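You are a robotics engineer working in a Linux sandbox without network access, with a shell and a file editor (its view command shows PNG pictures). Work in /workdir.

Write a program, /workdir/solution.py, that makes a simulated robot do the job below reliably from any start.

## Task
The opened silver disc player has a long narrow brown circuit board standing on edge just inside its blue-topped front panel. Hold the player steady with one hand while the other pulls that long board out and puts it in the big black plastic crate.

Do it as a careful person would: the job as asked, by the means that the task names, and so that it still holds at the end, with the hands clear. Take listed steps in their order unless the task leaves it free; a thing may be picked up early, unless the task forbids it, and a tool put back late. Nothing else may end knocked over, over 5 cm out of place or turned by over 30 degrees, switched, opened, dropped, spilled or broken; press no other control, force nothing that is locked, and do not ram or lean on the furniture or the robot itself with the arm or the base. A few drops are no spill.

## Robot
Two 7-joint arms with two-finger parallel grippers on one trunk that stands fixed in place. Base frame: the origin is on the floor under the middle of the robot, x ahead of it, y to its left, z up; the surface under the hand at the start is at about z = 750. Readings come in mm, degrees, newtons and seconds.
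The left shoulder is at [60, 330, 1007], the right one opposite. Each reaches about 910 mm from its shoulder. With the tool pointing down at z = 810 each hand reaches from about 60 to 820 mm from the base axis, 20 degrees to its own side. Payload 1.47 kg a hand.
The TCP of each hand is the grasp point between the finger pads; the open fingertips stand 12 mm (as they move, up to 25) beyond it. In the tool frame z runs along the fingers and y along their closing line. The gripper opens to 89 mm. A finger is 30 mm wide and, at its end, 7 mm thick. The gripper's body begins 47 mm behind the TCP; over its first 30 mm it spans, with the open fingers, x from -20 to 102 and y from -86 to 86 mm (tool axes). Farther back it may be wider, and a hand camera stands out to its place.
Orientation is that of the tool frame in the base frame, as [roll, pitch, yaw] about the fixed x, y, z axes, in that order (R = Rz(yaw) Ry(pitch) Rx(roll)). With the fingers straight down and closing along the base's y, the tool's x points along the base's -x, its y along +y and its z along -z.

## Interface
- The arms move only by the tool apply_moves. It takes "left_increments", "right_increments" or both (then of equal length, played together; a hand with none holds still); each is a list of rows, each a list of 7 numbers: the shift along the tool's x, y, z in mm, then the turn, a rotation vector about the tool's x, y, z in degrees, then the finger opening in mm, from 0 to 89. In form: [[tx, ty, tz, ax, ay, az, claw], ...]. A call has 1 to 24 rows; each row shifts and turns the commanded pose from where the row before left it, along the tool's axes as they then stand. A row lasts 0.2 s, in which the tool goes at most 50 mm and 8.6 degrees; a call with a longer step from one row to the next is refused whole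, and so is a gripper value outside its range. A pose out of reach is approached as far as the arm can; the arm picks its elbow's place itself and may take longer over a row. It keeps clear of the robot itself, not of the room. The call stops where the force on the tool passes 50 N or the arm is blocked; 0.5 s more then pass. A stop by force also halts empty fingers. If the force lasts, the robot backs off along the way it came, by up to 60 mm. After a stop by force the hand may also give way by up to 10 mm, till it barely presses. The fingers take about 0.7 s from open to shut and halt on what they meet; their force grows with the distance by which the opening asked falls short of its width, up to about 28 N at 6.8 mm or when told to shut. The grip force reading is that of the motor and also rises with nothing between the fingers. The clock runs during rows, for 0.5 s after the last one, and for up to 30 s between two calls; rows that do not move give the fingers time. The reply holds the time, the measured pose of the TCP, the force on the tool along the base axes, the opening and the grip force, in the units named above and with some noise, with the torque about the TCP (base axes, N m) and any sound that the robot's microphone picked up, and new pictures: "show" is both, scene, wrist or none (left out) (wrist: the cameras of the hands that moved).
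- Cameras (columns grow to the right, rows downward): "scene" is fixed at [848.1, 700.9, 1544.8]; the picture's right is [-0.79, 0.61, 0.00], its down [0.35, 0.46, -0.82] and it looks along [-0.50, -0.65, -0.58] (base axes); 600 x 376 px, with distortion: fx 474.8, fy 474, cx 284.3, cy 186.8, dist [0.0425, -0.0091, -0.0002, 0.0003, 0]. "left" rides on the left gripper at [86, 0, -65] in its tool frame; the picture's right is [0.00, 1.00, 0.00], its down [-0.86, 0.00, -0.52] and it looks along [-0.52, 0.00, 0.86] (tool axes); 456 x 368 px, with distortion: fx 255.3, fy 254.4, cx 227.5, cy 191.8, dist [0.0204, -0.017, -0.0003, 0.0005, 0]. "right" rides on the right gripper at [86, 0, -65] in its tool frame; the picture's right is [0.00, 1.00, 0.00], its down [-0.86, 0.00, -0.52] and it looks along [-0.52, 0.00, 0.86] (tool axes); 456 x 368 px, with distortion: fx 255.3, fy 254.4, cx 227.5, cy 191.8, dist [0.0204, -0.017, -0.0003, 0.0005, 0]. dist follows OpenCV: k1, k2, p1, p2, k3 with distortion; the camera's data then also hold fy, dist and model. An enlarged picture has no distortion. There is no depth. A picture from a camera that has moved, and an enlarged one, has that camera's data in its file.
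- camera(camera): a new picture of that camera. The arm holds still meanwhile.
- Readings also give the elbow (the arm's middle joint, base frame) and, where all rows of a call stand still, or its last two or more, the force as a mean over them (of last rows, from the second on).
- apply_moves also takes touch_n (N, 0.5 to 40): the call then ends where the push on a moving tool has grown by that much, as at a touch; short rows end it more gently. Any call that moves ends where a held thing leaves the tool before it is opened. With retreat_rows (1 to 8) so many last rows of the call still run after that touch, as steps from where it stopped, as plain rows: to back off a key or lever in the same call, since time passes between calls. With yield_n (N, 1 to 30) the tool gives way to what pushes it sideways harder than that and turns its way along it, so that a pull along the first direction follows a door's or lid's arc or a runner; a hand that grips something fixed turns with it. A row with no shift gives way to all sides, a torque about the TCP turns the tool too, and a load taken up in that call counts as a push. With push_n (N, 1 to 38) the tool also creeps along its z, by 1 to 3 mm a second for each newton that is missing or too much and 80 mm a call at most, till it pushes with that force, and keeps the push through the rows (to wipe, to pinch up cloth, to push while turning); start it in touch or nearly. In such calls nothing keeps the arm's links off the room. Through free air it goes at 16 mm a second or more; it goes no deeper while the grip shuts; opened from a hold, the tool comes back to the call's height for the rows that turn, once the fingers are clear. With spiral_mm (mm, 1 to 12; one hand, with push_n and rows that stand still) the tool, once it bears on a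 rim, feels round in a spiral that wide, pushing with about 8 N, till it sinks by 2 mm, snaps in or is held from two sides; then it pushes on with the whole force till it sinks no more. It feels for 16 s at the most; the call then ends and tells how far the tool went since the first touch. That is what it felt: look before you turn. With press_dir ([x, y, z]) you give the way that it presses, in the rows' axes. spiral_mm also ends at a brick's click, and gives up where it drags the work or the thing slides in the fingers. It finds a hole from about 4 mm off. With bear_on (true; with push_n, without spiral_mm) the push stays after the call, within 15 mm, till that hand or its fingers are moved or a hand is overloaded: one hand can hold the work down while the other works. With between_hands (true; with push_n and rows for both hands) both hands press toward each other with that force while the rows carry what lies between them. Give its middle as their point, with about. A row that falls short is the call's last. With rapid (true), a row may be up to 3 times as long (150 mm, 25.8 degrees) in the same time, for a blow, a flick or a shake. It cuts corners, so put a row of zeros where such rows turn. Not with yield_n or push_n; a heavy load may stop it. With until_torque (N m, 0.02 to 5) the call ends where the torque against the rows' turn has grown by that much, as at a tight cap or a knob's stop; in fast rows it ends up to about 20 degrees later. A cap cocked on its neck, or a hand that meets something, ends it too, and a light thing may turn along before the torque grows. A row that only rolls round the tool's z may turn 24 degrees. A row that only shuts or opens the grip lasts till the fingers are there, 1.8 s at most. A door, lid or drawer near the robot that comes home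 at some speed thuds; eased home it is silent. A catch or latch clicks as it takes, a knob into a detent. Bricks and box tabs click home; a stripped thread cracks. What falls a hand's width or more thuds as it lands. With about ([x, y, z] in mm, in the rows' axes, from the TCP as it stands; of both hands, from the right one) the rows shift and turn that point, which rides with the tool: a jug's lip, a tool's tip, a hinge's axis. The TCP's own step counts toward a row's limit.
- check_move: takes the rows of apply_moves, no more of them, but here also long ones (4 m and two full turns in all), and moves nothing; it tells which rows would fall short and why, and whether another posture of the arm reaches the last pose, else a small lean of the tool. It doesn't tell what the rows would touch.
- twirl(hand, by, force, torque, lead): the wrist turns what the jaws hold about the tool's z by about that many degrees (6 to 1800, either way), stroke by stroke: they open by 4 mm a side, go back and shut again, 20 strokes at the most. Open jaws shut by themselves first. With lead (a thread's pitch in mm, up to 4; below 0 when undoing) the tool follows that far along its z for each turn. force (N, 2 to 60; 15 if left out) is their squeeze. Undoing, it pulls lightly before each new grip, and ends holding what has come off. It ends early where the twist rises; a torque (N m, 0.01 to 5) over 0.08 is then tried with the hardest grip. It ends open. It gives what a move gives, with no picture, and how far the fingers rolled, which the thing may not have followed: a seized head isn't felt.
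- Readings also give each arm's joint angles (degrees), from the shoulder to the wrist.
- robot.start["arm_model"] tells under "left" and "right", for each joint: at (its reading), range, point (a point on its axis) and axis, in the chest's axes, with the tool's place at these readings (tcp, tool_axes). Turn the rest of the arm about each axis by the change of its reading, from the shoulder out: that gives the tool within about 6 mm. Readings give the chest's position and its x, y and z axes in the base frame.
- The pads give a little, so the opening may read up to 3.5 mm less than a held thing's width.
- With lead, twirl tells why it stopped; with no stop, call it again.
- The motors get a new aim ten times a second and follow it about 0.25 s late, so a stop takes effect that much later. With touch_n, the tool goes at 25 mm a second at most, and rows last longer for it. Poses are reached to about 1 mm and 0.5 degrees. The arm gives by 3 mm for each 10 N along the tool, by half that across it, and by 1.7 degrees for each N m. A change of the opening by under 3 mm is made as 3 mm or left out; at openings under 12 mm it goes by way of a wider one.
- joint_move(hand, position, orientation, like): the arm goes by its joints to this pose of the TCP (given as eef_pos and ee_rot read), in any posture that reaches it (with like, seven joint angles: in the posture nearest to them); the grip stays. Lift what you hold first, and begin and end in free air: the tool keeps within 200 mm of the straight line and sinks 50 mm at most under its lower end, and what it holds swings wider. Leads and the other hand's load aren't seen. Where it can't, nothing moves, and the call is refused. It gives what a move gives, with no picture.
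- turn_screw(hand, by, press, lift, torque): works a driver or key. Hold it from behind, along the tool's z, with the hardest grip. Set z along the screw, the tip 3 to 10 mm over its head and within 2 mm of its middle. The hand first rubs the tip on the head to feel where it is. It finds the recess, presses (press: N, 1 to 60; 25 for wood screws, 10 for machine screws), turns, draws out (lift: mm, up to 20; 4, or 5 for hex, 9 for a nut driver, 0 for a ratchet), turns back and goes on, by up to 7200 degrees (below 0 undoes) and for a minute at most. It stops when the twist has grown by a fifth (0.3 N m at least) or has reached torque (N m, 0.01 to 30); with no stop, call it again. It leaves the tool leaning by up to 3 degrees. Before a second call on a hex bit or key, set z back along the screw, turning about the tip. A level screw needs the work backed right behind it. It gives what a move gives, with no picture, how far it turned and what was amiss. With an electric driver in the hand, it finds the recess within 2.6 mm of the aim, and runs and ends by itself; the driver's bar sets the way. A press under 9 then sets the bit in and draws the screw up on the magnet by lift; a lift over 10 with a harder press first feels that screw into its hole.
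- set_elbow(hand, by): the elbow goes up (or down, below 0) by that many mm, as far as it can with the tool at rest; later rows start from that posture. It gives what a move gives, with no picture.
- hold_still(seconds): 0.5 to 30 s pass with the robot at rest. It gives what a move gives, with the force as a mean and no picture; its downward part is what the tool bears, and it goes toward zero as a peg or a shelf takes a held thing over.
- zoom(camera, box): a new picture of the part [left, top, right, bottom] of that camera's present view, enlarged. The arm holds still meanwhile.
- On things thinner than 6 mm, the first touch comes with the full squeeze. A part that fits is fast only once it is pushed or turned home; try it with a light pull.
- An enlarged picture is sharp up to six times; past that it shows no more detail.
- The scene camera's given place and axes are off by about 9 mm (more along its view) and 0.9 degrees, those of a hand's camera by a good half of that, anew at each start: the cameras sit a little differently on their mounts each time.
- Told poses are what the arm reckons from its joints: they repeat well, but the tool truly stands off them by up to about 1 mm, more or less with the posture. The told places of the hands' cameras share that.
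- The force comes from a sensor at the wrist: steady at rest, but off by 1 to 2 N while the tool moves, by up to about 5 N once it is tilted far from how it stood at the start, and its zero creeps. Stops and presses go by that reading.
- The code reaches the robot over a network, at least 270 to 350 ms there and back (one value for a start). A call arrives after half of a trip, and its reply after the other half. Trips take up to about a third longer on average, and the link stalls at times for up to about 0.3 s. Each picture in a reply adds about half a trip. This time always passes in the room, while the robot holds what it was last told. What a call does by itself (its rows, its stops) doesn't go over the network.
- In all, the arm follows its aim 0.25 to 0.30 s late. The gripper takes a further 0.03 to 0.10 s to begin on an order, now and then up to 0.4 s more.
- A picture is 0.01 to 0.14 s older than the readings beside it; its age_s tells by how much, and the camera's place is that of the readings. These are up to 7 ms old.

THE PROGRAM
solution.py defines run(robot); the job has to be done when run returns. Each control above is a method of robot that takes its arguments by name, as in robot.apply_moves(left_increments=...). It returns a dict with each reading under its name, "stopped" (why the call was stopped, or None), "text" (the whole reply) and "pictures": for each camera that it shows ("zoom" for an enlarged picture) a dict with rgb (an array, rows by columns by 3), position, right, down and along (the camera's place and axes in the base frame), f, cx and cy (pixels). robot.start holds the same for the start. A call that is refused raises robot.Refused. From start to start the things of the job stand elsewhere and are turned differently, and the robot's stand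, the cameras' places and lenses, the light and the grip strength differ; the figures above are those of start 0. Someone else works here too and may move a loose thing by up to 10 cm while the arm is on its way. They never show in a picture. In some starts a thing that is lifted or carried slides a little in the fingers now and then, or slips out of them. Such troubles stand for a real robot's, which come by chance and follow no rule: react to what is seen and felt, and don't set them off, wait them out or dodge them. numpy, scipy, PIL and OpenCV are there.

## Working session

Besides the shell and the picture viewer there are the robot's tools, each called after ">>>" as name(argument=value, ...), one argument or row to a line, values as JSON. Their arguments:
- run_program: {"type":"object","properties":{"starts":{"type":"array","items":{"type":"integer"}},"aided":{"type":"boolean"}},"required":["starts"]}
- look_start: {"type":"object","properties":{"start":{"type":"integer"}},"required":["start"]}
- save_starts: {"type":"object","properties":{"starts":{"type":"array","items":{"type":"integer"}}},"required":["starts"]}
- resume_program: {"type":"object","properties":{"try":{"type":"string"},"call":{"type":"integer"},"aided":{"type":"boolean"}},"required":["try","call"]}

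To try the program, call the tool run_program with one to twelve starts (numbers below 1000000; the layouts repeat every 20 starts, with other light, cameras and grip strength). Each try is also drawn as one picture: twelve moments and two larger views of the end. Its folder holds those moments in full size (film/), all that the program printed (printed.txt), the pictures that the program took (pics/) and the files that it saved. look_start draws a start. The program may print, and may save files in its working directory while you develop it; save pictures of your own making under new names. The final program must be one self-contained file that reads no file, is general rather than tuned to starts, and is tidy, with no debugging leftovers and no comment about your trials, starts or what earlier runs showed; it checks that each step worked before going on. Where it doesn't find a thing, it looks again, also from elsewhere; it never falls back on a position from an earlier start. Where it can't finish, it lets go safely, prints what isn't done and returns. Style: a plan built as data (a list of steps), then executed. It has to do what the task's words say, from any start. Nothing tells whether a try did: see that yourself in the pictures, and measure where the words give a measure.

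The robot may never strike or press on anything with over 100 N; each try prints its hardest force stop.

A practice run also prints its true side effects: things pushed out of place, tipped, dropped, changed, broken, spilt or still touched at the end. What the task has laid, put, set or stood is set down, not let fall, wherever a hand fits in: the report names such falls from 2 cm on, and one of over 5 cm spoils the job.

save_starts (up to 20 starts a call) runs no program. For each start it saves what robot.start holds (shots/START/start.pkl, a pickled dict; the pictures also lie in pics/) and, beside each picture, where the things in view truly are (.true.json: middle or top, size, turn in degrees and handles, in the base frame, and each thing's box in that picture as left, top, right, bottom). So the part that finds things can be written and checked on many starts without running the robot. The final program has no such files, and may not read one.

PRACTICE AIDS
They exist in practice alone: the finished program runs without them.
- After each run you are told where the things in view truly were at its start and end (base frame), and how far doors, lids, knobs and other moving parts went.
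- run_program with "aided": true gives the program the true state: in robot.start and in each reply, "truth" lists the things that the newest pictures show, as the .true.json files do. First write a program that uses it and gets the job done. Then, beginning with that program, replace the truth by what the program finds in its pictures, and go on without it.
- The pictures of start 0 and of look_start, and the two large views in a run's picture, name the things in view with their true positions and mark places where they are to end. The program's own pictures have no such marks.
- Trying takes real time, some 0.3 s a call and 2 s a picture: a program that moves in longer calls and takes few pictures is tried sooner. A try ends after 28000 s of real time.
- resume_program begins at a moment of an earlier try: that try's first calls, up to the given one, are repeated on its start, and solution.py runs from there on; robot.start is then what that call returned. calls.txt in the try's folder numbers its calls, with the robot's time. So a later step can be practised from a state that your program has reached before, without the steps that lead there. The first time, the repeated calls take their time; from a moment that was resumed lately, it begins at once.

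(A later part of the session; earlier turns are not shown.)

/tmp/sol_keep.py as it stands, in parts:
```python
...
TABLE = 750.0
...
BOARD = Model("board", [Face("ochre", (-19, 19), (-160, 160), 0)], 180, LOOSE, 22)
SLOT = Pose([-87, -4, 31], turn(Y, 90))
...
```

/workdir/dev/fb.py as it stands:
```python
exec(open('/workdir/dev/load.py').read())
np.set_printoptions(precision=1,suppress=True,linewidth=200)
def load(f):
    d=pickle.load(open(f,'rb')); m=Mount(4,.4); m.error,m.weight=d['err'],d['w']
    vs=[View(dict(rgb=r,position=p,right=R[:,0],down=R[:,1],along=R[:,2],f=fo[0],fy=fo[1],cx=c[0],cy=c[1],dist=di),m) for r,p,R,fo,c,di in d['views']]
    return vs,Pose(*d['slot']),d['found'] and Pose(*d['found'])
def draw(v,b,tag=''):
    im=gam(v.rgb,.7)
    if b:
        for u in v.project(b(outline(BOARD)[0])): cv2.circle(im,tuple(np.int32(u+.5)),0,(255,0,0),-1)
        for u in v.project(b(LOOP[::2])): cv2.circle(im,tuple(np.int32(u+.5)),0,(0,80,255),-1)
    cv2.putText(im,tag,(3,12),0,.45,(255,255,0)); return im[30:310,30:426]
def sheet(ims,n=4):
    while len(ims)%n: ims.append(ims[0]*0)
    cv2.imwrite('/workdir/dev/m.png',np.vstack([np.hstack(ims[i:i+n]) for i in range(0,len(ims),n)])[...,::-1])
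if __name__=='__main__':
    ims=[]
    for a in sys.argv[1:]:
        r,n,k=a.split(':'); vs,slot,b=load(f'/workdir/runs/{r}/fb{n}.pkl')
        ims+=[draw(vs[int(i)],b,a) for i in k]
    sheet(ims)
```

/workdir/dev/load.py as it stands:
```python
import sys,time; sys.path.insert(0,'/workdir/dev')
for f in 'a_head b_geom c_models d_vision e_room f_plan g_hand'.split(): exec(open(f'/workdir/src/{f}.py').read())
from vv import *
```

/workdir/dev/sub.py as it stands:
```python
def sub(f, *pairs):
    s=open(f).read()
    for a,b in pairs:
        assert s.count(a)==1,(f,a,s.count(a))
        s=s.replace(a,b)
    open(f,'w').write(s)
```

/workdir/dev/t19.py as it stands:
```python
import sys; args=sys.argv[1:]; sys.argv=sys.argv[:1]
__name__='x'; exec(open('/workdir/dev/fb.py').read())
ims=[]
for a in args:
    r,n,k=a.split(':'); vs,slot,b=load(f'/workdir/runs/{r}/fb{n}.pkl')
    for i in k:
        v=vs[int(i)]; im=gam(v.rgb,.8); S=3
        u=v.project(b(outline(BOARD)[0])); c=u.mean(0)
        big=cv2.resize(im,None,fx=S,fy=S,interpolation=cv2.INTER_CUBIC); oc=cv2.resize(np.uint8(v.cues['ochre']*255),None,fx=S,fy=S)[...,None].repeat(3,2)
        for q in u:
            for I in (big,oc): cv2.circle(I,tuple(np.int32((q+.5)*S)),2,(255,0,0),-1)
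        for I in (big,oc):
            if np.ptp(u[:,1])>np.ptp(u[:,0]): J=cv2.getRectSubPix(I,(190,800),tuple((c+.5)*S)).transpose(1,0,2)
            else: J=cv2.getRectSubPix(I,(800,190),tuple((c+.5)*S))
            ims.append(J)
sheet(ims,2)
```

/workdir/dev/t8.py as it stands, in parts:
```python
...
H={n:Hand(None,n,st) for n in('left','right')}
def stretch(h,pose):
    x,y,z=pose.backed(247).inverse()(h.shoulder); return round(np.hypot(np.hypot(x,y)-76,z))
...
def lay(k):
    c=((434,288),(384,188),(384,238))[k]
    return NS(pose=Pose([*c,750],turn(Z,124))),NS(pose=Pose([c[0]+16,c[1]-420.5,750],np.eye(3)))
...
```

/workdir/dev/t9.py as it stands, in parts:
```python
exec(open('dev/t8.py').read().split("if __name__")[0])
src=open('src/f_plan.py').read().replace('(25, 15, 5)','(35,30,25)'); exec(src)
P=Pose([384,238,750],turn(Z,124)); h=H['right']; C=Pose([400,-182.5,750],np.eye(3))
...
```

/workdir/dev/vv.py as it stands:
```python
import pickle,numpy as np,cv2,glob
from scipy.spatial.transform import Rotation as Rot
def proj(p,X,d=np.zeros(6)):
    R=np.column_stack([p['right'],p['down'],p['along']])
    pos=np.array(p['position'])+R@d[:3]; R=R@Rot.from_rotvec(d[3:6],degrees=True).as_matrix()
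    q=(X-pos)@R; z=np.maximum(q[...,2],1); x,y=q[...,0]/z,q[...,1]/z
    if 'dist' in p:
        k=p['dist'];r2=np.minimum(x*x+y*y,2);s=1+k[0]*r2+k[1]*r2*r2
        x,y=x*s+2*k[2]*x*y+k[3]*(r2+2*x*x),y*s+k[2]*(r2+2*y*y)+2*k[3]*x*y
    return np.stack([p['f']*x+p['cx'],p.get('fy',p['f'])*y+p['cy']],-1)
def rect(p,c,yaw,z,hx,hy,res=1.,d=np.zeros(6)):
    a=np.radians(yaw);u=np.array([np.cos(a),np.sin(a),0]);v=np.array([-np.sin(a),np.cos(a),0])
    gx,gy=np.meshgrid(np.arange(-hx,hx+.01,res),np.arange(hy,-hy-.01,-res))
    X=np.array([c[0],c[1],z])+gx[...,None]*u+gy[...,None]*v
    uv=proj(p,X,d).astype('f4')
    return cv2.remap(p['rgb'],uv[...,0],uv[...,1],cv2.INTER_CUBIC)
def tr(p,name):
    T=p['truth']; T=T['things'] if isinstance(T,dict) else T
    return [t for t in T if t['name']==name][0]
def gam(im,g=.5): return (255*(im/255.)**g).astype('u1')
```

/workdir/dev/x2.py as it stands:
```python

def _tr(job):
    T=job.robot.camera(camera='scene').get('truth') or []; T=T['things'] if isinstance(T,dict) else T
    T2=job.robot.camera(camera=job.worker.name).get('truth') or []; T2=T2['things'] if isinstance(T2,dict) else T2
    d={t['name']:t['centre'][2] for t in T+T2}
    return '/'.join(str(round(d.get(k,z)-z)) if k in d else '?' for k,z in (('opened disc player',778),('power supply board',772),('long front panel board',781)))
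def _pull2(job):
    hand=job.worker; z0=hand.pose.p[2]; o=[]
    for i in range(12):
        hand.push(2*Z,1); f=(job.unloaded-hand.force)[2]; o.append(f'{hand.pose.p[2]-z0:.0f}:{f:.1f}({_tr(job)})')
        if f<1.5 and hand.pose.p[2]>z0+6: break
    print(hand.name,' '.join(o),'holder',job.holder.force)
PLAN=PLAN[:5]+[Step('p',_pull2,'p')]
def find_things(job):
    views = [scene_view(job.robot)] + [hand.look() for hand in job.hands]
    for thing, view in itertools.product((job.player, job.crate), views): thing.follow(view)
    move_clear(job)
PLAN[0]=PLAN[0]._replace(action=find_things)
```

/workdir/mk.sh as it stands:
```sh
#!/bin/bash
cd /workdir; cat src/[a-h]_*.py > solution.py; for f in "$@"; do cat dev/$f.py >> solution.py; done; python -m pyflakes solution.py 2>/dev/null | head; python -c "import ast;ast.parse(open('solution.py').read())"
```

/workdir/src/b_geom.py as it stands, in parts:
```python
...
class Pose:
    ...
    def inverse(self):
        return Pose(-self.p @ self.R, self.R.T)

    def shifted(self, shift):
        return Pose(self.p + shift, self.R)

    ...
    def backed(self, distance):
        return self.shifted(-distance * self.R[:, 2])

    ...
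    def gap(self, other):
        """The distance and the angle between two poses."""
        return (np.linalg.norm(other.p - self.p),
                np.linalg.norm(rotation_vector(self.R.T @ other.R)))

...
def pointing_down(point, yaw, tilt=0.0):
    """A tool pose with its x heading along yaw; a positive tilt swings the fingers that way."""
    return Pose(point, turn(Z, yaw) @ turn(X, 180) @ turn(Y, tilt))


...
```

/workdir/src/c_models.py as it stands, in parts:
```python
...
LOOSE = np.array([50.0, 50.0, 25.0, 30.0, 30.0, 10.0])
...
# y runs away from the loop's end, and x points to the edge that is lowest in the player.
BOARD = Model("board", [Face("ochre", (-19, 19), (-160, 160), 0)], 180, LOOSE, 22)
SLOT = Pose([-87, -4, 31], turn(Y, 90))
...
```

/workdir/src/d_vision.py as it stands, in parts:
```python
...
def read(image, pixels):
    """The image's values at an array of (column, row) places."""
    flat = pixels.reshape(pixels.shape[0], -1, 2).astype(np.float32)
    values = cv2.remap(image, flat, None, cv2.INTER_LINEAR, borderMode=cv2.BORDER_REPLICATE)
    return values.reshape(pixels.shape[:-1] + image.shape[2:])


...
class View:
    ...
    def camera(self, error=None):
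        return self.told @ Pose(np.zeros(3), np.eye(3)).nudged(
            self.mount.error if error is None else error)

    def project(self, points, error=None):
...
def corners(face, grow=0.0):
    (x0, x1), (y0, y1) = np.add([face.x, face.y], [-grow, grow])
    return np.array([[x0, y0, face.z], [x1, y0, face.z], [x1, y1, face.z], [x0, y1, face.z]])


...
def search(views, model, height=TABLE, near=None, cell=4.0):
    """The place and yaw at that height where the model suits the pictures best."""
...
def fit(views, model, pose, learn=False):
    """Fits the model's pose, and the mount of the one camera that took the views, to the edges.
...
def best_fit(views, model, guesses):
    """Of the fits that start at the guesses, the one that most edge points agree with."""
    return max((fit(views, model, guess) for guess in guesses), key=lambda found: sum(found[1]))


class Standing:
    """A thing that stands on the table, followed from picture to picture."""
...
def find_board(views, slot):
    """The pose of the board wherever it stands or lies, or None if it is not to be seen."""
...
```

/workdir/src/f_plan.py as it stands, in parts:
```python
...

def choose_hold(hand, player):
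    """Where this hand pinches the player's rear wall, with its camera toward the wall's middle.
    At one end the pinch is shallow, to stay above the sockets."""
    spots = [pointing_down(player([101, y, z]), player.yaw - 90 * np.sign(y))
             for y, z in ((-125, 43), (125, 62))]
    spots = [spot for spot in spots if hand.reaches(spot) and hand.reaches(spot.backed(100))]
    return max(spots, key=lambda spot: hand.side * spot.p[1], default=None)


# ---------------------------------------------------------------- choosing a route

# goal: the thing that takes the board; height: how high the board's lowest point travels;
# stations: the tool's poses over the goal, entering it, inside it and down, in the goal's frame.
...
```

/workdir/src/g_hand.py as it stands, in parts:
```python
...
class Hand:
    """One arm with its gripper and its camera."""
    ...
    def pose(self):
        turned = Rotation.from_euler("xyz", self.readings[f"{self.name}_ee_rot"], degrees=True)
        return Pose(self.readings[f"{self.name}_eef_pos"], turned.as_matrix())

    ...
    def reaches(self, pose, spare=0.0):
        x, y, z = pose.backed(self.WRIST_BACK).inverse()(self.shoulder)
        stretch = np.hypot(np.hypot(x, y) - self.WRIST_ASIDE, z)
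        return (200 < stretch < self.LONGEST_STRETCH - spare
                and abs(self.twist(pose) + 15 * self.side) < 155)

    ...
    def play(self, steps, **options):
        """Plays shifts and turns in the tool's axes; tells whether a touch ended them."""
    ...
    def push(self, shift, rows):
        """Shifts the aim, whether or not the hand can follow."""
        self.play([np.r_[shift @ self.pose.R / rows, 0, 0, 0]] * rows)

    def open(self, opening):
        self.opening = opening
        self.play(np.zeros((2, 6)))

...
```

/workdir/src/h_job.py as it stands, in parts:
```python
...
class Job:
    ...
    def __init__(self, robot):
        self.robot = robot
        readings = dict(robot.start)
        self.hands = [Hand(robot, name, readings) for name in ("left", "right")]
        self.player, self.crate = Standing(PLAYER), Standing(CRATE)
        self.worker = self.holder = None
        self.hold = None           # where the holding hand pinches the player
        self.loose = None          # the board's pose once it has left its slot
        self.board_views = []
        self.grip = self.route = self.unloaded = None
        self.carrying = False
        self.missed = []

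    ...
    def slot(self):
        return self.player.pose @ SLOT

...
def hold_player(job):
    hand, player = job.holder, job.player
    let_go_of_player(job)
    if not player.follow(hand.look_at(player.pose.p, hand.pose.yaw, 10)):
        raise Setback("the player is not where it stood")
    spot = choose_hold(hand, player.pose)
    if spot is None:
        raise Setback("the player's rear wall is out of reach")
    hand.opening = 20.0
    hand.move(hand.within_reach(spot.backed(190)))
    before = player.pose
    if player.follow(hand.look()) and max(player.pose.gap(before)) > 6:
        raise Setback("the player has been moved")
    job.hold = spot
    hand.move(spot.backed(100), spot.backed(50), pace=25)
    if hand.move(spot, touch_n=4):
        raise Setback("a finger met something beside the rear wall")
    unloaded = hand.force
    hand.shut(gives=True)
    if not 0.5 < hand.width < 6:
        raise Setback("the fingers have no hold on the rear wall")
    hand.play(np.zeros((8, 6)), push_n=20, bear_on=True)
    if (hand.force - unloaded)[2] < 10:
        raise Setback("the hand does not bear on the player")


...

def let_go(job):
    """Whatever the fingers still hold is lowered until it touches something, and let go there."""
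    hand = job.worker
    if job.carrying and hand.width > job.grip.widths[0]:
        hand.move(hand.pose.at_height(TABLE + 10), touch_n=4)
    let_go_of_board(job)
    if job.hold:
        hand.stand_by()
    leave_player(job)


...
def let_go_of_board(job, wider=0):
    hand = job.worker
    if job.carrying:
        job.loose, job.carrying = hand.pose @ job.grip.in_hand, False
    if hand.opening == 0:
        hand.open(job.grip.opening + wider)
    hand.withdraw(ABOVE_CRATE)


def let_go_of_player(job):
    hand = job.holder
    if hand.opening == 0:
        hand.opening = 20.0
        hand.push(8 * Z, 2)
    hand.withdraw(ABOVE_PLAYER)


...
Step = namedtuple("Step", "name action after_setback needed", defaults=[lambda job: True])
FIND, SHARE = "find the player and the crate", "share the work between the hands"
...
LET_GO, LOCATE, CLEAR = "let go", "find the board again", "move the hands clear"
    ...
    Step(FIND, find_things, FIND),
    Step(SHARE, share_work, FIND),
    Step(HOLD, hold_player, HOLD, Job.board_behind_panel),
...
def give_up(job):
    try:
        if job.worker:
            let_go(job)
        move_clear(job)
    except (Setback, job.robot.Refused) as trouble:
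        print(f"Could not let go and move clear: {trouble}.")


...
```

```bash
cd /workdir && cat > dev/t24.py <<'EOF'
import sys; args=sys.argv[1:]; sys.argv=sys.argv[:1]
__name__='x'; exec(open('/workdir/dev/fb.py').read())
def desc(b,slot):
    q=SLOT@slot.inverse()@b; x=q.R[:,0]
    return f'{q.p.round()}l{np.degrees(np.arctan2(x[0],-x[2])):.0f}'
for a in args:
    r,n=a.split(':'); vs,slot,b=load(f'/workdir/runs/{r}/fb{n}.pkl')
    guesses = [slot] + [search(vs, BOARD, TABLE + height) for height in (15, 55, 110, 170)]
    rough,ag=best_fit(vs,BOARD,guesses); print(a,'rough',desc(rough,slot),ag)
    shifts = [-15 * Z, -30 * Z, *np.outer(range(-100, 101, 25), rough.R[:, 1])]
    print(' | '.join(f'{desc(p,slot)}{g}' for p,g in (fit(vs,BOARD,rough.shifted(s)) for s in shifts)).replace('. ',' ').replace('  ',' '))
EOF
python dev/t24.py 033_start0:1 029_start5:1 043_start9:2; grep -m1 TRUE runs/029_start5/log.txt runs/033_start0/log.txt; python dev/t19.py 033_start0:1:012 029_start5:1:0
```

```text
033_start0:1 rough [-87.  -3.  31.]l5 [22, 20, 29]
[-87 -3 31.]l5[20, 20, 29] | [-87 -3 31.]l5[20, 20, 29] | [-87 -91 29.]l5[12, 17, 26] | [-87 -54 30.]l5[18, 14, 28] | [-87 -17 30.]l5[24, 14, 27] | [-87 -3 31.]l5[20, 18, 30] | [-87 -3 31.]l5[20, 20, 29] | [-87 14 31.]l5[25, 15, 28] | [-87 48 32.]l5[22, 12, 24] | [-87 66 34.]l5[23, 10, 21] | [-86 76 35.]l5[23, 9, 21]
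029_start5:1 rough [-67.  -2.  18.]l66 [47, 38, 47]
[-67 -2 18.]l66[47, 38, 46] | [-67 -1 18.]l66[47, 38, 46] | [ -65 -100  22.]l64[31, 27, 28] | [-65 -76 21.]l64[35, 31, 32] | [-65 -51 20.]l65[37, 34, 36] | [-67 -2 18.]l66[47, 38, 46] | [-67 -2 18.]l66[47, 38, 46] | [-60  5 17.]l66[47, 44, 42] | [-68 50 16.]l64[36, 32, 33] | [-68 74 15.]l64[33, 29, 32] | [-69 99 14.]l64[30, 27, 30]
043_start9:2 rough [-76. -22.  39.]l36 [39, 40, 44]
[-76 -25 39.]l36[27, 34, 33] | [-76 -25 39.]l37[27, 34, 33] | [ -78 -121  30.]l38[22, 21, 21] | [-77 -84 34.]l37[29, 23, 25] | [-77 -75 34.]l38[28, 27, 27] | [-76 -25 39.]l36[27, 34, 33] | [-76 -25 39.]l36[27, 34, 33] | [-75 45 45.]l36[40, 45, 45] | [-75 45 45.]l36[40, 45, 45] | [-75 45 45.]l36[40, 45, 45] | [-75 45 45.]l36[40, 45, 45]
runs/029_start5/log.txt:   TRUE  [424.0, 140.0, 779.0] 130.0 65 est [422.1 139.3 776.9] 66
runs/033_start0/log.txt:   TRUE  [483.0, 230.0, 781.0] 124.0 0 est [483.9 228.6 779.6] 0
```

View /workdir/dev/m.png

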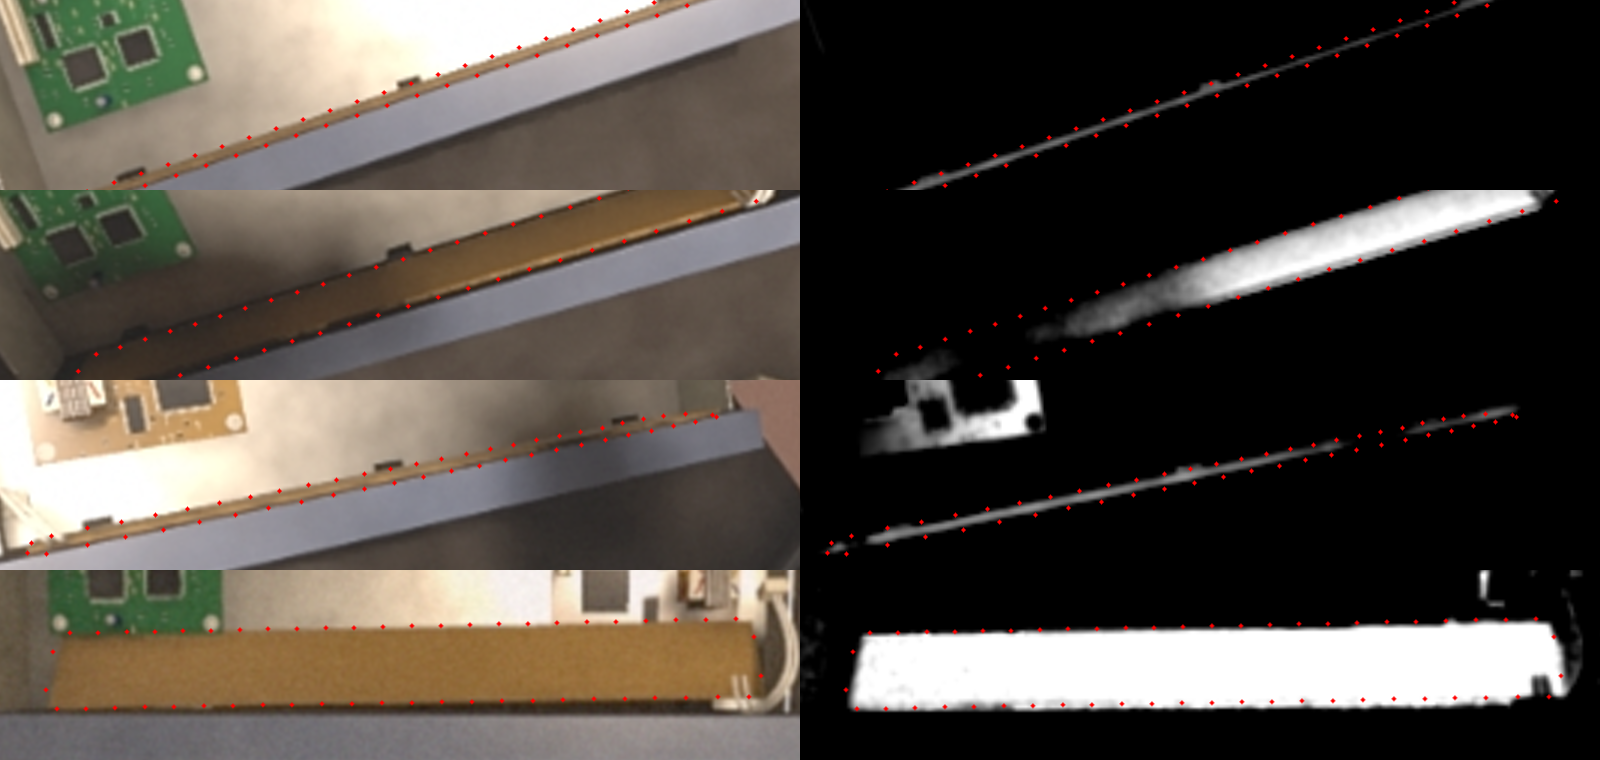

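```bash
cd /workdir && python - <<'EOF'
exec(open('/workdir/dev/sub.py').read())
sub('src/d_vision.py',
("""    shifts = [-15 * Z, -30 * Z, *np.outer(range(-100, 101, 25), rough.R[:, 1])]
""","""    along = sorted(range(-100, 101, 25), key=abs)
    shifts = [-15 * Z, -30 * Z, *np.outer(along, rough.R[:, 1])]
"""),
("""    \"\"\"Of the fits that start at the guesses, the one that most edge points agree with.\"\"\"
    return max((fit(views, model, guess) for guess in guesses), key=lambda found: sum(found[1]))
""","""    \"\"\"Of the fits that start at the guesses, the one that most edge points agree with.
    In a close match the earlier guess wins.\"\"\"
    fits = [fit(views, model, guess) for guess in guesses]
    return fits[np.argmax([sum(agree) - place for place, (_, agree) in enumerate(fits)])]
"""))
EOF
cat > dev/t25.py <<'EOF'
import sys; args=sys.argv[1:]; sys.argv=sys.argv[:1]
__name__='x'; exec(open('/workdir/dev/fb.py').read())
import glob
_b=best_fit; last=[]
def best_fit(*a):
    r=_b(*a); last[:]=[r]; return r
for a in args:
  for f in sorted(glob.glob(f'/workdir/runs/{a}/fb*.pkl')):
    vs,slot,b=load(f)
    n=find_board(vs,slot); ag=last[0][1]
    if b is None or sorted(ag)[-2]<30 or max(n.gap(b))>4: print(f[14:-4],'old',b is not None,'new',ag,n and b and np.round(n.gap(b)),end='; ',flush=True)
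EOF
python dev/t25.py '02*' '043*' > dev/o.txt & python dev/t25.py '03[0-5]*' '036_start[0-4]*' '037*' ; wait; cat dev/o.txt; python dev/t25.py '036_start9' | tr ';' '\n' | grep False | tr '\n' ';'
```

```text
033_start0/fb1 old True new [20, 20, 29] None; 043_start9/fb2 old True new [40, 45, 45] [ 70. 180.];  036_start9/fb10 old False new [1, 1, 4] None; 036_start9/fb15 old False new [30, 24, 33] None; 036_start9/fb16 old False new [0, 0, 0] None; 036_start9/fb17 old False new [26, 24, 33] None; 036_start9/fb18 old False new [26, 15, 13] None; 036_start9/fb2 old False new [20, 28, 18] None; 036_start9/fb3 old False new [0, 3, 3] None; 036_start9/fb9 old False new [35, 22, 38] None;
```

```bash
cd /workdir && cat > dev/t26.py <<'EOF'
import sys; args=sys.argv[1:]; sys.argv=sys.argv[:1]
__name__='x'; exec(open('/workdir/dev/fb.py').read())
import glob
_b=best_fit; last=[]
def best_fit(*a):
    r=_b(*a); last[:]=[r]; return r
for a in args:
  for f in sorted(glob.glob(f'/workdir/runs/{a}/fb*.pkl')):
    vs,slot,b=load(f)
    if b is None or b.gap(slot)[0]>150: continue
    for v in vs:
        m=np.zeros(v.rgb.shape[:2],np.uint8); cv2.fillConvexPoly(m,cv2.convexHull(np.int32(v.project(b(corners(BOARD.faces[0],6))))),1)
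        v.cues['ochre'][cv2.dilate(m,np.ones((7,7)))>0]=0
    find_board(vs,slot); print(sorted(last[0][1])[-2],end=' ',flush=True)
EOF
python dev/t26.py '02*' > dev/o.txt & python dev/t26.py '03[0-5]*' '036_start[0-4]*' '043*' ; wait; cat dev/o.txt
```

```text
5 5 6 5 3 3 3 5 3 3 9 3 4 5 5 4 10 4 5 4 4 6 5 6 4 4 4 4 2 3 3 9 3 8 10 6 7 4 6 5 5 5 4 3 7 10 7 5 7 3 0 5 5 5 6 4 5 6 6 3 8 3 7 5 7 5 6 10 
```

```bash
cd /workdir && python - <<'EOF'
exec(open('/workdir/dev/sub.py').read())
sub('src/c_models.py',("180, LOOSE, 22)","180, LOOSE, 16)"))
sub('src/h_job.py',("self.worker = self.holder = None","self.holder, self.worker = self.hands"),
("Step(SHARE, share_work, FIND)","Step(SHARE, share_work, LOCATE)"),
("""        if job.worker:
            let_go(job)
""","""        let_go(job)
"""))
EOF
./mk.sh trace drop seed
```

```text
(no output)
```

>>> run_program(
  starts=[9,140,5,7,14,11],
  aided=true,
)

```text
start 9: the program ran to its end; ended at 339 s after 147 calls; force stops 0; side effects: none; picture: runs/044_start9/film.png
truly, at the start (base frame, mm): opened disc player middle [384.0, 188.0, 778.0], turned 124.0 degrees; long front panel board middle [433.0, 130.0, 781.0], turned 124.0 degrees; plastic crate middle [400.0, -233.0, 835.0], turned 180.0 degrees
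truly, at the end (base frame, mm): opened disc player middle [384.0, 189.0, 778.0], turned 124.0 degrees; long front panel board middle [398.0, -230.0, 763.0], turned 32.0 degrees; plastic crate middle [400.0, -233.0, 835.0], turned 180.0 degrees; tied cable bundle middle [390.0, 480.0, 756.0], turned 115.0 degrees; adapter cover middle [530.0, -510.0, 787.0], turned 102.0 degrees; wall adapter middle [525.0, -519.0, 761.0], turned 102.0 degrees; dusty circuit board middle [390.0, -690.0, 757.0], turned 87.0 degrees; fan rotor middle [550.0, -650.0, 763.0], turned to 0.0 degrees (shut 0.0, open 360.0); cooling fan middle [550.0, -650.0, 762.0], turned 90.0 degrees; red wiring loom middle [335.0, 249.0, 772.0]
truly, parts that move: fan rotor turns from 0 (shut) to 360 (open) degrees: 0 at the start, 0 to 0 on the way, 0 at the end
dropped at 41 [555.4 232.  850.6]
Could not pull the board out: forced.
Could not see the board in the crate: it lies elsewhere.
Could not see the board in the crate: it lies elsewhere.
Done: the board lies in the crate.

start 140: the program ran to its end; ended at 320 s after 139 calls; force stops 0; side effects: none; picture: runs/044_start140/film.png
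truly, at the start (base frame, mm): opened disc player middle [434.0, 288.0, 778.0], turned 124.0 degrees; long front panel board middle [483.0, 230.0, 781.0], turned 124.0 degrees; plastic crate middle [450.0, -133.0, 835.0], turned 180.0 degrees; white loom plug middle [328.0, 277.0, 770.0], turned 124.0 degrees; green logic board middle [331.0, 226.0, 766.0], turned 124.0 degrees
truly, at the end (base frame, mm): opened disc player middle [436.0, 288.0, 778.0], turned 123.0 degrees; long front panel board middle [449.0, -125.0, 775.0], turned -122.0 degrees; plastic crate middle [450.0, -133.0, 835.0], turned -180.0 degrees; tied cable bundle middle [440.0, 580.0, 756.0], turned 115.0 degrees; dusty circuit board middle [440.0, -590.0, 757.0], turned 87.0 degrees; red wiring loom middle [387.0, 349.0, 772.0]; adapter cover middle [580.0, -410.0, 787.0], turned 102.0 degrees; power supply board middle [526.0, 359.0, 772.0], turned 123.0 degrees; fan rotor middle [600.0, -550.0, 763.0], turned to 0.0 degrees (shut 0.0, open 360.0); cooling fan middle [600.0, -550.0, 762.0], turned 90.0 degrees; wall adapter middle [575.0, -419.0, 761.0], turned 102.0 degrees
truly, parts that move: fan rotor turns from 0 (shut) to 360 (open) degrees: 0 at the start, 0 to 0 on the way, 0 at the end
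dropped at 85 [606.6 331.  899.2]
Could not lift the board: forced.
Could not see the board in the crate: it lies elsewhere.
Could not see the board in the crate: it lies elsewhere.
Done: the board lies in the crate.

start 5: the program ran to its end; ended at 343 s after 144 calls; force stops 0; side effects: none; picture: runs/044_start5/film.png
truly, at the start (base frame, mm): opened disc player middle [384.0, 188.0, 778.0], turned 124.0 degrees; long front panel board middle [433.0, 130.0, 781.0], turned 124.0 degrees; plastic crate middle [400.0, -233.0, 835.0], turned 180.0 degrees; white loom plug middle [278.0, 177.0, 770.0], turned 124.0 degrees; red wiring loom middle [334.0, 249.0, 772.0]; green logic board middle [281.0, 126.0, 766.0], turned 124.0 degrees; power supply board middle [474.0, 260.0, 772.0], turned 124.0 degrees
truly, at the end (base frame, mm): opened disc player middle [384.0, 189.0, 778.0], turned 124.0 degrees; long front panel board middle [395.0, -236.0, 763.0], turned 151.0 degrees; plastic crate middle [400.0, -233.0, 835.0], turned 180.0 degrees; tied cable bundle middle [390.0, 480.0, 756.0], turned 115.0 degrees; adapter cover middle [530.0, -510.0, 787.0], turned 102.0 degrees; wall adapter middle [525.0, -519.0, 761.0], turned 102.0 degrees; dusty circuit board middle [390.0, -690.0, 757.0], turned 87.0 degrees; fan rotor middle [550.0, -650.0, 763.0], turned to 0.0 degrees (shut 0.0, open 360.0); cooling fan middle [550.0, -650.0, 762.0], turned 90.0 degrees; red wiring loom middle [335.0, 249.0, 772.0]
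truly, parts that move: fan rotor turns from 0 (shut) to 360 (open) degrees: 0 at the start, 0 to 0 on the way, 0 at the end
Could not pull the board out: the board has slipped out of the fingers.
Could not see the board in the crate: it lies elsewhere.
Could not set the board down: the board has slipped out of the fingers.
Could not see the board in the crate: it lies elsewhere.
Done: the board lies in the crate.

start 7: the program ran to its end; ended at 374 s after 164 calls; force stops 0; side effects: none; picture: runs/044_start7/film.png
truly, at the start (base frame, mm): opened disc player middle [384.0, 188.0, 778.0], turned 124.0 degrees; long front panel board middle [433.0, 130.0, 781.0], turned 124.0 degrees; plastic crate middle [400.0, -232.0, 835.0], turned -180.0 degrees; red wiring loom middle [334.0, 249.0, 772.0]; white loom plug middle [277.0, 177.0, 770.0], turned 124.0 degrees; green logic board middle [281.0, 126.0, 766.0], turned 124.0 degrees
truly, at the end (base frame, mm): opened disc player middle [385.0, 188.0, 778.0], turned 124.0 degrees; long front panel board middle [392.0, -208.0, 763.0], turned -152.0 degrees; plastic crate middle [400.0, -232.0, 835.0], turned -180.0 degrees; tied cable bundle middle [390.0, 480.0, 756.0], turned 115.0 degrees; adapter cover middle [530.0, -510.0, 787.0], turned 102.0 degrees; wall adapter middle [526.0, -519.0, 761.0], turned 102.0 degrees; dusty circuit board middle [390.0, -690.0, 757.0], turned 87.0 degrees; fan rotor middle [550.0, -650.0, 763.0], turned to 0.0 degrees (shut 0.0, open 360.0); cooling fan middle [550.0, -650.0, 762.0], turned 90.0 degrees; red wiring loom middle [338.0, 248.0, 772.0]
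truly, parts that move: fan rotor turns from 0 (shut) to 360 (open) degrees: 0 at the start, 0 to 0 on the way, 0 at the end; kitchen scale tare button slides from 0 (shut) to 2 (open) mm: -0 at the start, -0 to -0 on the way, -0 at the end
dropped at 48 [557.2 229.2 859.4]
Could not pull the board out: forced.
Could not see the board in the crate: it lies elsewhere.
Could not see the board in the crate: it lies elsewhere.
Could not carry the board: the board has slipped out of the fingers.
Could not see the board in the crate: it lies elsewhere.
Could not set the board down: the board has slipped out of the fingers.
Done: the board lies in the crate.

start 14: the program ran to its end; ended at 277 s after 113 calls; force stops 0; side effects: none; picture: runs/044_start14/film.png
truly, at the start (base frame, mm): opened disc player middle [384.0, 238.0, 778.0], turned 124.0 degrees; long front panel board middle [433.0, 180.0, 781.0], turned 124.0 degrees; plastic crate middle [400.0, -183.0, 835.0], turned 180.0 degrees; white loom plug middle [278.0, 227.0, 770.0], turned 124.0 degrees; green logic board middle [281.0, 176.0, 766.0], turned 124.0 degrees; red wiring loom middle [334.0, 299.0, 772.0]; power supply board middle [474.0, 310.0, 772.0], turned 124.0 degrees
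truly, at the end (base frame, mm): opened disc player middle [384.0, 238.0, 778.0], turned 124.0 degrees; long front panel board middle [370.0, -219.0, 774.0], turned 98.0 degrees; plastic crate middle [400.0, -183.0, 835.0], turned -180.0 degrees; tied cable bundle middle [390.0, 530.0, 756.0], turned 115.0 degrees; adapter cover middle [530.0, -460.0, 787.0], turned 102.0 degrees; dusty circuit board middle [390.0, -640.0, 757.0], turned 87.0 degrees; wall adapter middle [525.0, -469.0, 761.0], turned 102.0 degrees; red wiring loom middle [335.0, 299.0, 772.0]; fan rotor middle [550.0, -600.0, 763.0], turned to 0.0 degrees (shut 0.0, open 360.0); cooling fan middle [550.0, -600.0, 762.0], turned 90.0 degrees; power supply board middle [475.0, 310.0, 772.0], turned 124.0 degrees
truly, parts that move: fan rotor turns from 0 (shut) to 360 (open) degrees: 0 at the start, 0 to 0 on the way, 0 at the end
dropped at 75 [552.  273.2 880.2]
Could not pull the board out: forced.
Could not see the board in the crate: it lies elsewhere.
Could not carry the board: the board has swung in the fingers.
Done: the board lies in the crate.

start 11: the program ran to its end; ended at 347 s after 146 calls; force stops 0; side effects: none; picture: runs/044_start11/film.png
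truly, at the start (base frame, mm): opened disc player middle [384.0, 188.0, 778.0], turned 124.0 degrees; long front panel board middle [433.0, 130.0, 781.0], turned 124.0 degrees; plastic crate middle [400.0, -232.0, 835.0], turned -180.0 degrees; red wiring loom middle [334.0, 249.0, 772.0]; white loom plug middle [277.0, 177.0, 770.0], turned 124.0 degrees
truly, at the end (base frame, mm): opened disc player middle [384.0, 189.0, 778.0], turned 124.0 degrees; long front panel board middle [398.0, -233.0, 763.0], turned 152.0 degrees; plastic crate middle [400.0, -232.0, 835.0], turned -180.0 degrees; tied cable bundle middle [390.0, 480.0, 756.0], turned 115.0 degrees; adapter cover middle [530.0, -510.0, 787.0], turned 102.0 degrees; wall adapter middle [526.0, -519.0, 761.0], turned 102.0 degrees; dusty circuit board middle [390.0, -690.0, 757.0], turned 87.0 degrees; fan rotor middle [550.0, -650.0, 763.0], turned to 0.0 degrees (shut 0.0, open 360.0); cooling fan middle [550.0, -650.0, 762.0], turned 90.0 degrees; red wiring loom middle [334.0, 249.0, 772.0]
truly, parts that move: fan rotor turns from 0 (shut) to 360 (open) degrees: 0 at the start, 0 to 0 on the way, 0 at the end
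dropped at 24 [556.9 229.9 832.9]
Could not pull the board out: forced.
Could not see the board in the crate: it lies elsewhere.
Could not set the board down: the board has slipped out of the fingers.
Could not see the board in the crate: it lies elsewhere.
Done: the board lies in the crate.
```

```bash
cd /workdir && for s in 5 7 11; do echo "== $s"; grep -E -B1 "left the tool|   grip [lr]" runs/044_start$s/log.txt | grep -E "left the tool|grip [lr]" | sed -E "s/J47 [-0-9.]+ [-0-9.]+//; s/ +/ /g; s/stopped in.*/SLIP/; s/\[[^]]*\] F/F/" | cut -c1-100; done; for s in 140 9 14; do grep -m1 -A6 push_n runs/044_start$s/log.txt | head -1 | cut -c1-150; grep -m1 -A3 "^pull the" runs/044_start$s/log.txt | tail -3 | sed -E "s/J47.*//; s/ +/ /g"; done; grep -m1 -A3 "^clear the way" runs/044_start140/log.txt | sed -E "s/J47.*//; s/ +/ /g"
```

```text
== 5
 grip right 166 [557.5 227. 806.1] 14 crate
 89.2 r 8 [556.2 229.2 856.8] F [ 0.4 0.1 -0.3] w 0.0 SLIP
 grip right 171 [558.4 232.5 804.1] 22 disc player
 222.8 r 2 {'touch_n': 2.5} [282.7 314.3 820.4] F [ 0.2 -0.6 0.3] w 0.0 SLIP
 grip right 373 [414.5 188.5 820.9] 49 crate
== 7
 grip right 166 [558.1 225.4 806.5] 14 crate
 grip left 116 [566.7 227.6 813.9] 14 disc player
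 grip right 373 [382.8 179.4 821.1] 49 crate
 267.3 r 17 [ 393.2 -73. 1004.1] F [ 0.2 -0.3 -0.1] w 0.0 SLIP
 grip right 373 [349.3 44.6 855.7] 49 crate
 344.8 r 4 {'touch_n': 2.5} [ 404.2 -230. 908.3] F [0.8 0.1 0.1] w 0.0 SLIP
== 11
 grip right 166 [556.8 229.1 806.5] 14 crate
 grip right 162 [557.2 233.7 805.2] 22 disc player
 222.8 r 2 {'touch_n': 2.5} [282.1 315.3 833.9] F [ 0.1 -0.3 -0.3] w 0.0 SLIP
 grip right 373 [412.3 192.4 821.2] 49 crate
    58.3 r 8 {'push_n': 20, 'bear_on': True} [277.9 305.1 811.8] [-179.9   -0.1   33.7] F [ -2.9 -12.   20.1] w 2.0 J47 67.9 50.5  
 87.5 l 4 [608.3 327.4 810. ] [179.2 -25.2 87.8] F [ 0. -0.2 -6. ] w 4.9 
 89.2 l 4 [607.9 327.3 815.8] [179. -25.3 87.6] F [-3.7 0.4 -6.9] w 4.9 
 90.9 l 4 [608.9 326.8 824.4] [179.6 -25.1 87.7] F [ 0.1 -0.1 -0.3] w 4.9 
    55.0 l 8 {'push_n': 20, 'bear_on': True} [430.  341.1 792.5] [ 179.9   -0.2 -145.8] F [-8.9 -0.1 19.9] w 2.0 J47 149.1 -147.6  
 81.2 r 4 [558.4 228.1 807.4] [178.9 -25.2 88.7] F [ 2. 3.9 -7.8] w 4.8 
 83.0 r 4 [559.3 228. 819.6] [179.1 -25.1 88.6] F [ 0.1 1.2 -0.1] w 4.4 
 84.7 r 4 [555. 232.5 851.1] [179.2 -25. 88.6] F [ 0.3 1.5 -0.2] w 4.4 
    56.3 l 8 {'push_n': 20, 'bear_on': True} [430.8 390.2 793.6] [-179.7    0.  -146.1] F [-9.7 -0.2 21.2] w 1.9 J47 148.3 -157.4  
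 84.0 r 4 [559.6 276.2 806.8] [179.2 -24.9 88.2] F [ 4.7 4.3 -5.1] w 4.8 
 86.6 r 4 [560.1 276.7 819.7] [179.3 -25. 88.1] F [-0.5 -0.3 -0.3] w 4.8 
 89.9 r 8 [551.9 272.8 881. ] [179.2 -25. 88.1] F [ 0. -0.2 -0.7] w 4.8 
clear the way
 95.0 r 2 [277.7 304. 802.3] [180. 0. 34.] F [-0.6 0.5 -0.9] w 20.0 
 96.7 r 4 [277.5 304.1 827.2] [180. 0. 34.1] F [-0.3 -0.1 -0.5] w 20.0 
 98.2 r 3 [277.3 303.7 880.3] [180. 0.1 34.1] F [-0.2 -0.2 -0.3] w 20.0 
```

```bash
cd /workdir && python - <<'EOF'
s=open('dev/x2.py').read()
a=s.index('def _tr(job)'); b=s.index('PLAN=PLAN[:5]')
s=s[:a]+'''def _tr(job):
    T=[]
    for c in ('scene','left','right'):
        t=job.robot.camera(camera=c).get('truth') or []; T+=t['things'] if isinstance(t,dict) else t
    d={t['name']:t['centre'][2] for t in T}
    return '/'.join(str(round(d.get(k,z)-z)) if k in d else '?' for k,z in (('opened disc player',778),('power supply board',772),('green logic board',766),('white loom plug',770),('long front panel board',781)))
def _pull2(job):
    np.set_printoptions(precision=1,suppress=True)
    hand=job.worker; z0=hand.pose.p[2]; print('spot',job.hold.p[2])
    for i in range(8):
        hand.push(3*Z,2); f=(job.unloaded-hand.force)[2]; print(f'{hand.pose.p[2]-z0:.0f}:{f:.1f}({_tr(job)})',job.holder.pose.p[2],job.holder.force,job.holder.width,hand.readings[job.holder.name+'_moment'])
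        if f<1.5 and hand.pose.p[2]>z0+6: break
'''+s[b:]
open('dev/x2.py','w').write(s)
EOF
./mk.sh x2; python - <<'EOF'
exec(open('/workdir/dev/load.py').read())
exec(open('/workdir/dev/fb.py').read().split("if __name__")[0].split('\n',1)[1])
vs,slot,b=load('/workdir/runs/043_start9/fb1.pkl'); P=slot@SLOT.inverse()
ims=[]
for v,z in ((vs[0],25),(vs[1],25)):
    gx,gy=np.meshgrid(np.arange(-200,200,.5),np.arange(140,20,-.5)); pl=P(np.stack([gy,-gx,np.full_like(gx,z)],-1))
    im=gam(read(v.rgb,v.project(pl)),.8).copy()
    for y in range(-150,151,50): cv2.putText(im,str(y),(int((200-y)*2)-10,235),0,.4,(0,0,255)); cv2.line(im,(int((200-y)*2),215),(int((200-y)*2),222),(0,0,255))
    for x in (60,80,100,120): cv2.putText(im,str(x),(2,int((140-x)*2)+4),0,.4,(0,0,255)); cv2.line(im,(30,int((140-x)*2)),(40,int((140-x)*2)),(0,0,255))
    ims.append(im)
cv2.imwrite('/workdir/dev/m.png',np.hstack(ims)[...,::-1])
EOF
```

```text
(no output)
```

>>> run_program(
  starts=[140],
  aided=true,
)

```text
start 140: the program ran to its end; ended at 81 s after 40 calls; force stops 0; side effects: disc player is still touched; front board is still touched; picture: runs/045_start140/film.png
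truly, at the start (base frame, mm): opened disc player middle [434.0, 288.0, 778.0], turned 124.0 degrees; long front panel board middle [483.0, 230.0, 781.0], turned 124.0 degrees; plastic crate middle [450.0, -133.0, 835.0], turned 180.0 degrees; white loom plug middle [328.0, 277.0, 770.0], turned 124.0 degrees; green logic board middle [331.0, 226.0, 766.0], turned 124.0 degrees
truly, at the end (base frame, mm): opened disc player middle [434.0, 289.0, 778.0], turned 124.0 degrees; long front panel board middle [481.0, 233.0, 795.0], turned 123.0 degrees; plastic crate middle [450.0, -133.0, 835.0], turned 180.0 degrees; white loom plug middle [328.0, 279.0, 770.0], turned 124.0 degrees; power supply board middle [525.0, 361.0, 772.0], turned 124.0 degrees; green logic board middle [331.0, 228.0, 766.0], turned 124.0 degrees; red wiring loom middle [385.0, 350.0, 772.0]; adapter cover middle [722.0, 166.0, 787.0], turned 85.0 degrees; wall adapter middle [715.0, 159.0, 761.0], turned 85.0 degrees; video tape mechanism middle [783.0, 552.0, 807.0], turned 99.0 degrees; tied cable bundle middle [440.0, 580.0, 756.0], turned 115.0 degrees; slim hard drive middle [956.0, 229.0, 788.0], turned -133.0 degrees; video recorder chassis middle [913.0, 572.0, 874.0], turned 99.0 degrees; medium transformer middle [680.0, -80.0, 774.0], turned 105.0 degrees; recorder main board middle [917.0, 568.0, 867.0], turned 99.0 degrees
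truly, parts that move: fan rotor turns from 0 (shut) to 360 (open) degrees: 0 at the start, 0 to 0 on the way, 0 at the end
spot 812.0129561505407
1:3.7(0/1/0/0/1) 812.3 [-2.8 -9.6 19.4] 2.0 [-0.13, 0.0, -0.22]
4:6.3(2/3/0/0/3) 812.0 [-3.3 -9.3 18.8] 2.0 [-0.11, -0.06, -0.22]
6:6.4(0/0/0/0/10) 811.4 [-3.2 -7.5 18.6] 2.0 [-0.16, -0.03, -0.25]
12:0.6(0/0/0/0/14) 811.8 [-2.4 -8.7 20.1] 2.0 [-0.16, 0.06, -0.26]
Done: the board lies in the crate.
```

View /workdir/dev/m.png

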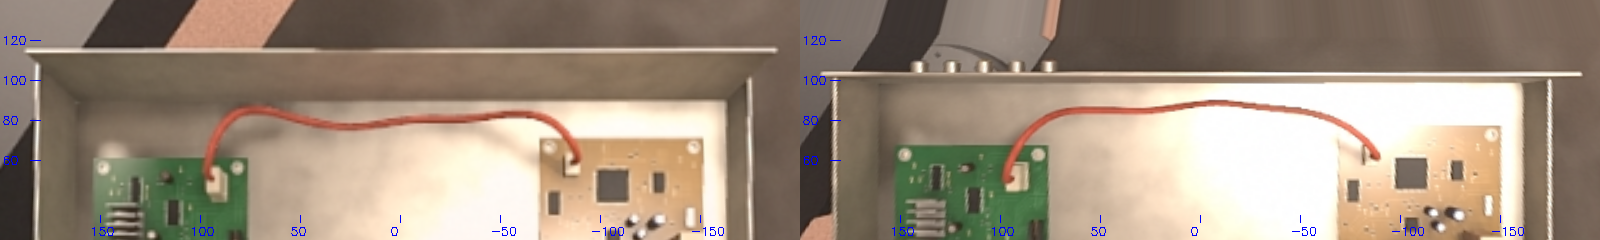

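```bash
cd /workdir && grep -m1 -A1 "^clear the way" runs/044_start{9,14}/log.txt | sed -E "s/J47.*//; s/ +/ /g"; python - <<'EOF'
exec(open('/workdir/dev/sub.py').read())
s=open('src/f_plan.py').read()
a=s.index('def choose_hold'); b=s.index('\n\n# ---------------------------------------------------------------- choosing a route')
s=s[:a]+'''def choose_hold(hand, player):
    """Where this hand pinches the player's rear wall: as near to the loop's end as it gets
    without crossing the other arm, and no deeper than the red lead and the sockets allow."""
    crosses = hand.side * player.R[1, 1] > 0
    places = [(-125, 43), (10, 50), (125, 62)][int(crosses):]
    spots = (pointing_down(player([101, y, z]), player.yaw - 90 * np.sign(y), tilt)
             for y, z in places for tilt in (0, 22, -22))
    return next((spot for spot in spots
                 if hand.reaches(spot, spare=5) and hand.reaches(spot.backed(100), spare=5)), None)
'''+s[b:]
open('src/f_plan.py','w').write(s)
sub('src/g_hand.py',("""    def open(self, opening):""","""    def press_down(self, force):
        \"\"\"Presses with that force, and goes on pressing after the call.\"\"\"
        down = list(map(float, -Z @ self.pose.R))
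        self.play(np.zeros((8, 6)), push_n=force, press_dir=down, bear_on=True)

    def open(self, opening):"""))
sub('src/h_job.py',("    hand.play(np.zeros((8, 6)), push_n=20, bear_on=True)\n","    hand.press_down(18)\n"),
("""    if hand.opening == 0:
        hand.opening = 20.0
        hand.push(8 * Z, 2)
""","""    if hand.opening == 0:
        if hand.width > 0.5:
            hand.press_down(1)
        hand.open(20.0)
"""))
EOF
python - <<'EOF'
import sys
__name__='x'; exec(open('/workdir/dev/t8.py').read())
for k in range(3):
  for d in ((0,0),(100,0),(0,100),(-100,0),(0,-100),(70,70)):
    P,C=lay(k); p=P.pose.shifted([*d,0]); print(k,d,end=' ')
    for n,h in H.items():
        s=choose_hold(h,p); print(n,s and (round(p.inverse()(s.p)[1]),round(np.degrees(np.arccos(-s.R[2,2]))),stretch(h,s)),end=' ')
    print(end=' | ')
  print()
EOF
cat >> dev/x2.py <<'EOF'
def _rel(job):
    let_go_of_player(job)
_o=Hand.open
def _oo(s,o):
    print('before open',s.pose.p,s.force); _o(s,o); print('after',s.pose.p,s.force)
Hand.open=_oo
PLAN.append(Step('r',_rel,'r'))
EOF
./mk.sh x2
```

```text
runs/044_start9/log.txt:clear the way
runs/044_start9/log.txt- 195.4 l 2 [431.1 341.3 792.1] [-179.9 0.1 -146. ] F [-0.1 -0.2 -0.2] w 20.1 
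0 (0, 0) left (-125, 0, 361) right (10, 22, 613)  | 0 (100, 0) left (-125, 0, 458) right (125, 22, 555)  | 0 (0, 100) left (10, 0, 265) right (125, 22, 621)  | 0 (-100, 0) left (-125, 0, 266) right (10, 22, 585)  | 0 (0, -100) left (-125, 0, 347) right (10, 0, 597)  | 0 (70, 70) left (-125, 0, 449) right (125, 22, 610)  | 
1 (0, 0) left (-125, 0, 297) right (10, 0, 575)  | 1 (100, 0) left (-125, 0, 397) right (10, 0, 621)  | 1 (0, 100) left (-125, 0, 313) right (10, 22, 597)  | 1 (-100, 0) left (-125, 22, 285) right (10, 0, 543)  | 1 (0, -100) left (-125, 0, 307) right (10, 0, 485)  | 1 (70, 70) left (-125, 0, 374) right (10, 22, 592)  | 
2 (0, 0) left (-125, 0, 302) right (10, 0, 622)  | 2 (100, 0) left (-125, 0, 401) right (10, 22, 586)  | 2 (0, 100) left (-125, 0, 331) right (125, 22, 563)  | 2 (-100, 0) left (-125, 0, 205) right (10, 0, 591)  | 2 (0, -100) left (-125, 0, 299) right (10, 0, 530)  | 2 (70, 70) left (-125, 0, 386) right (125, 0, 619)  | 
```

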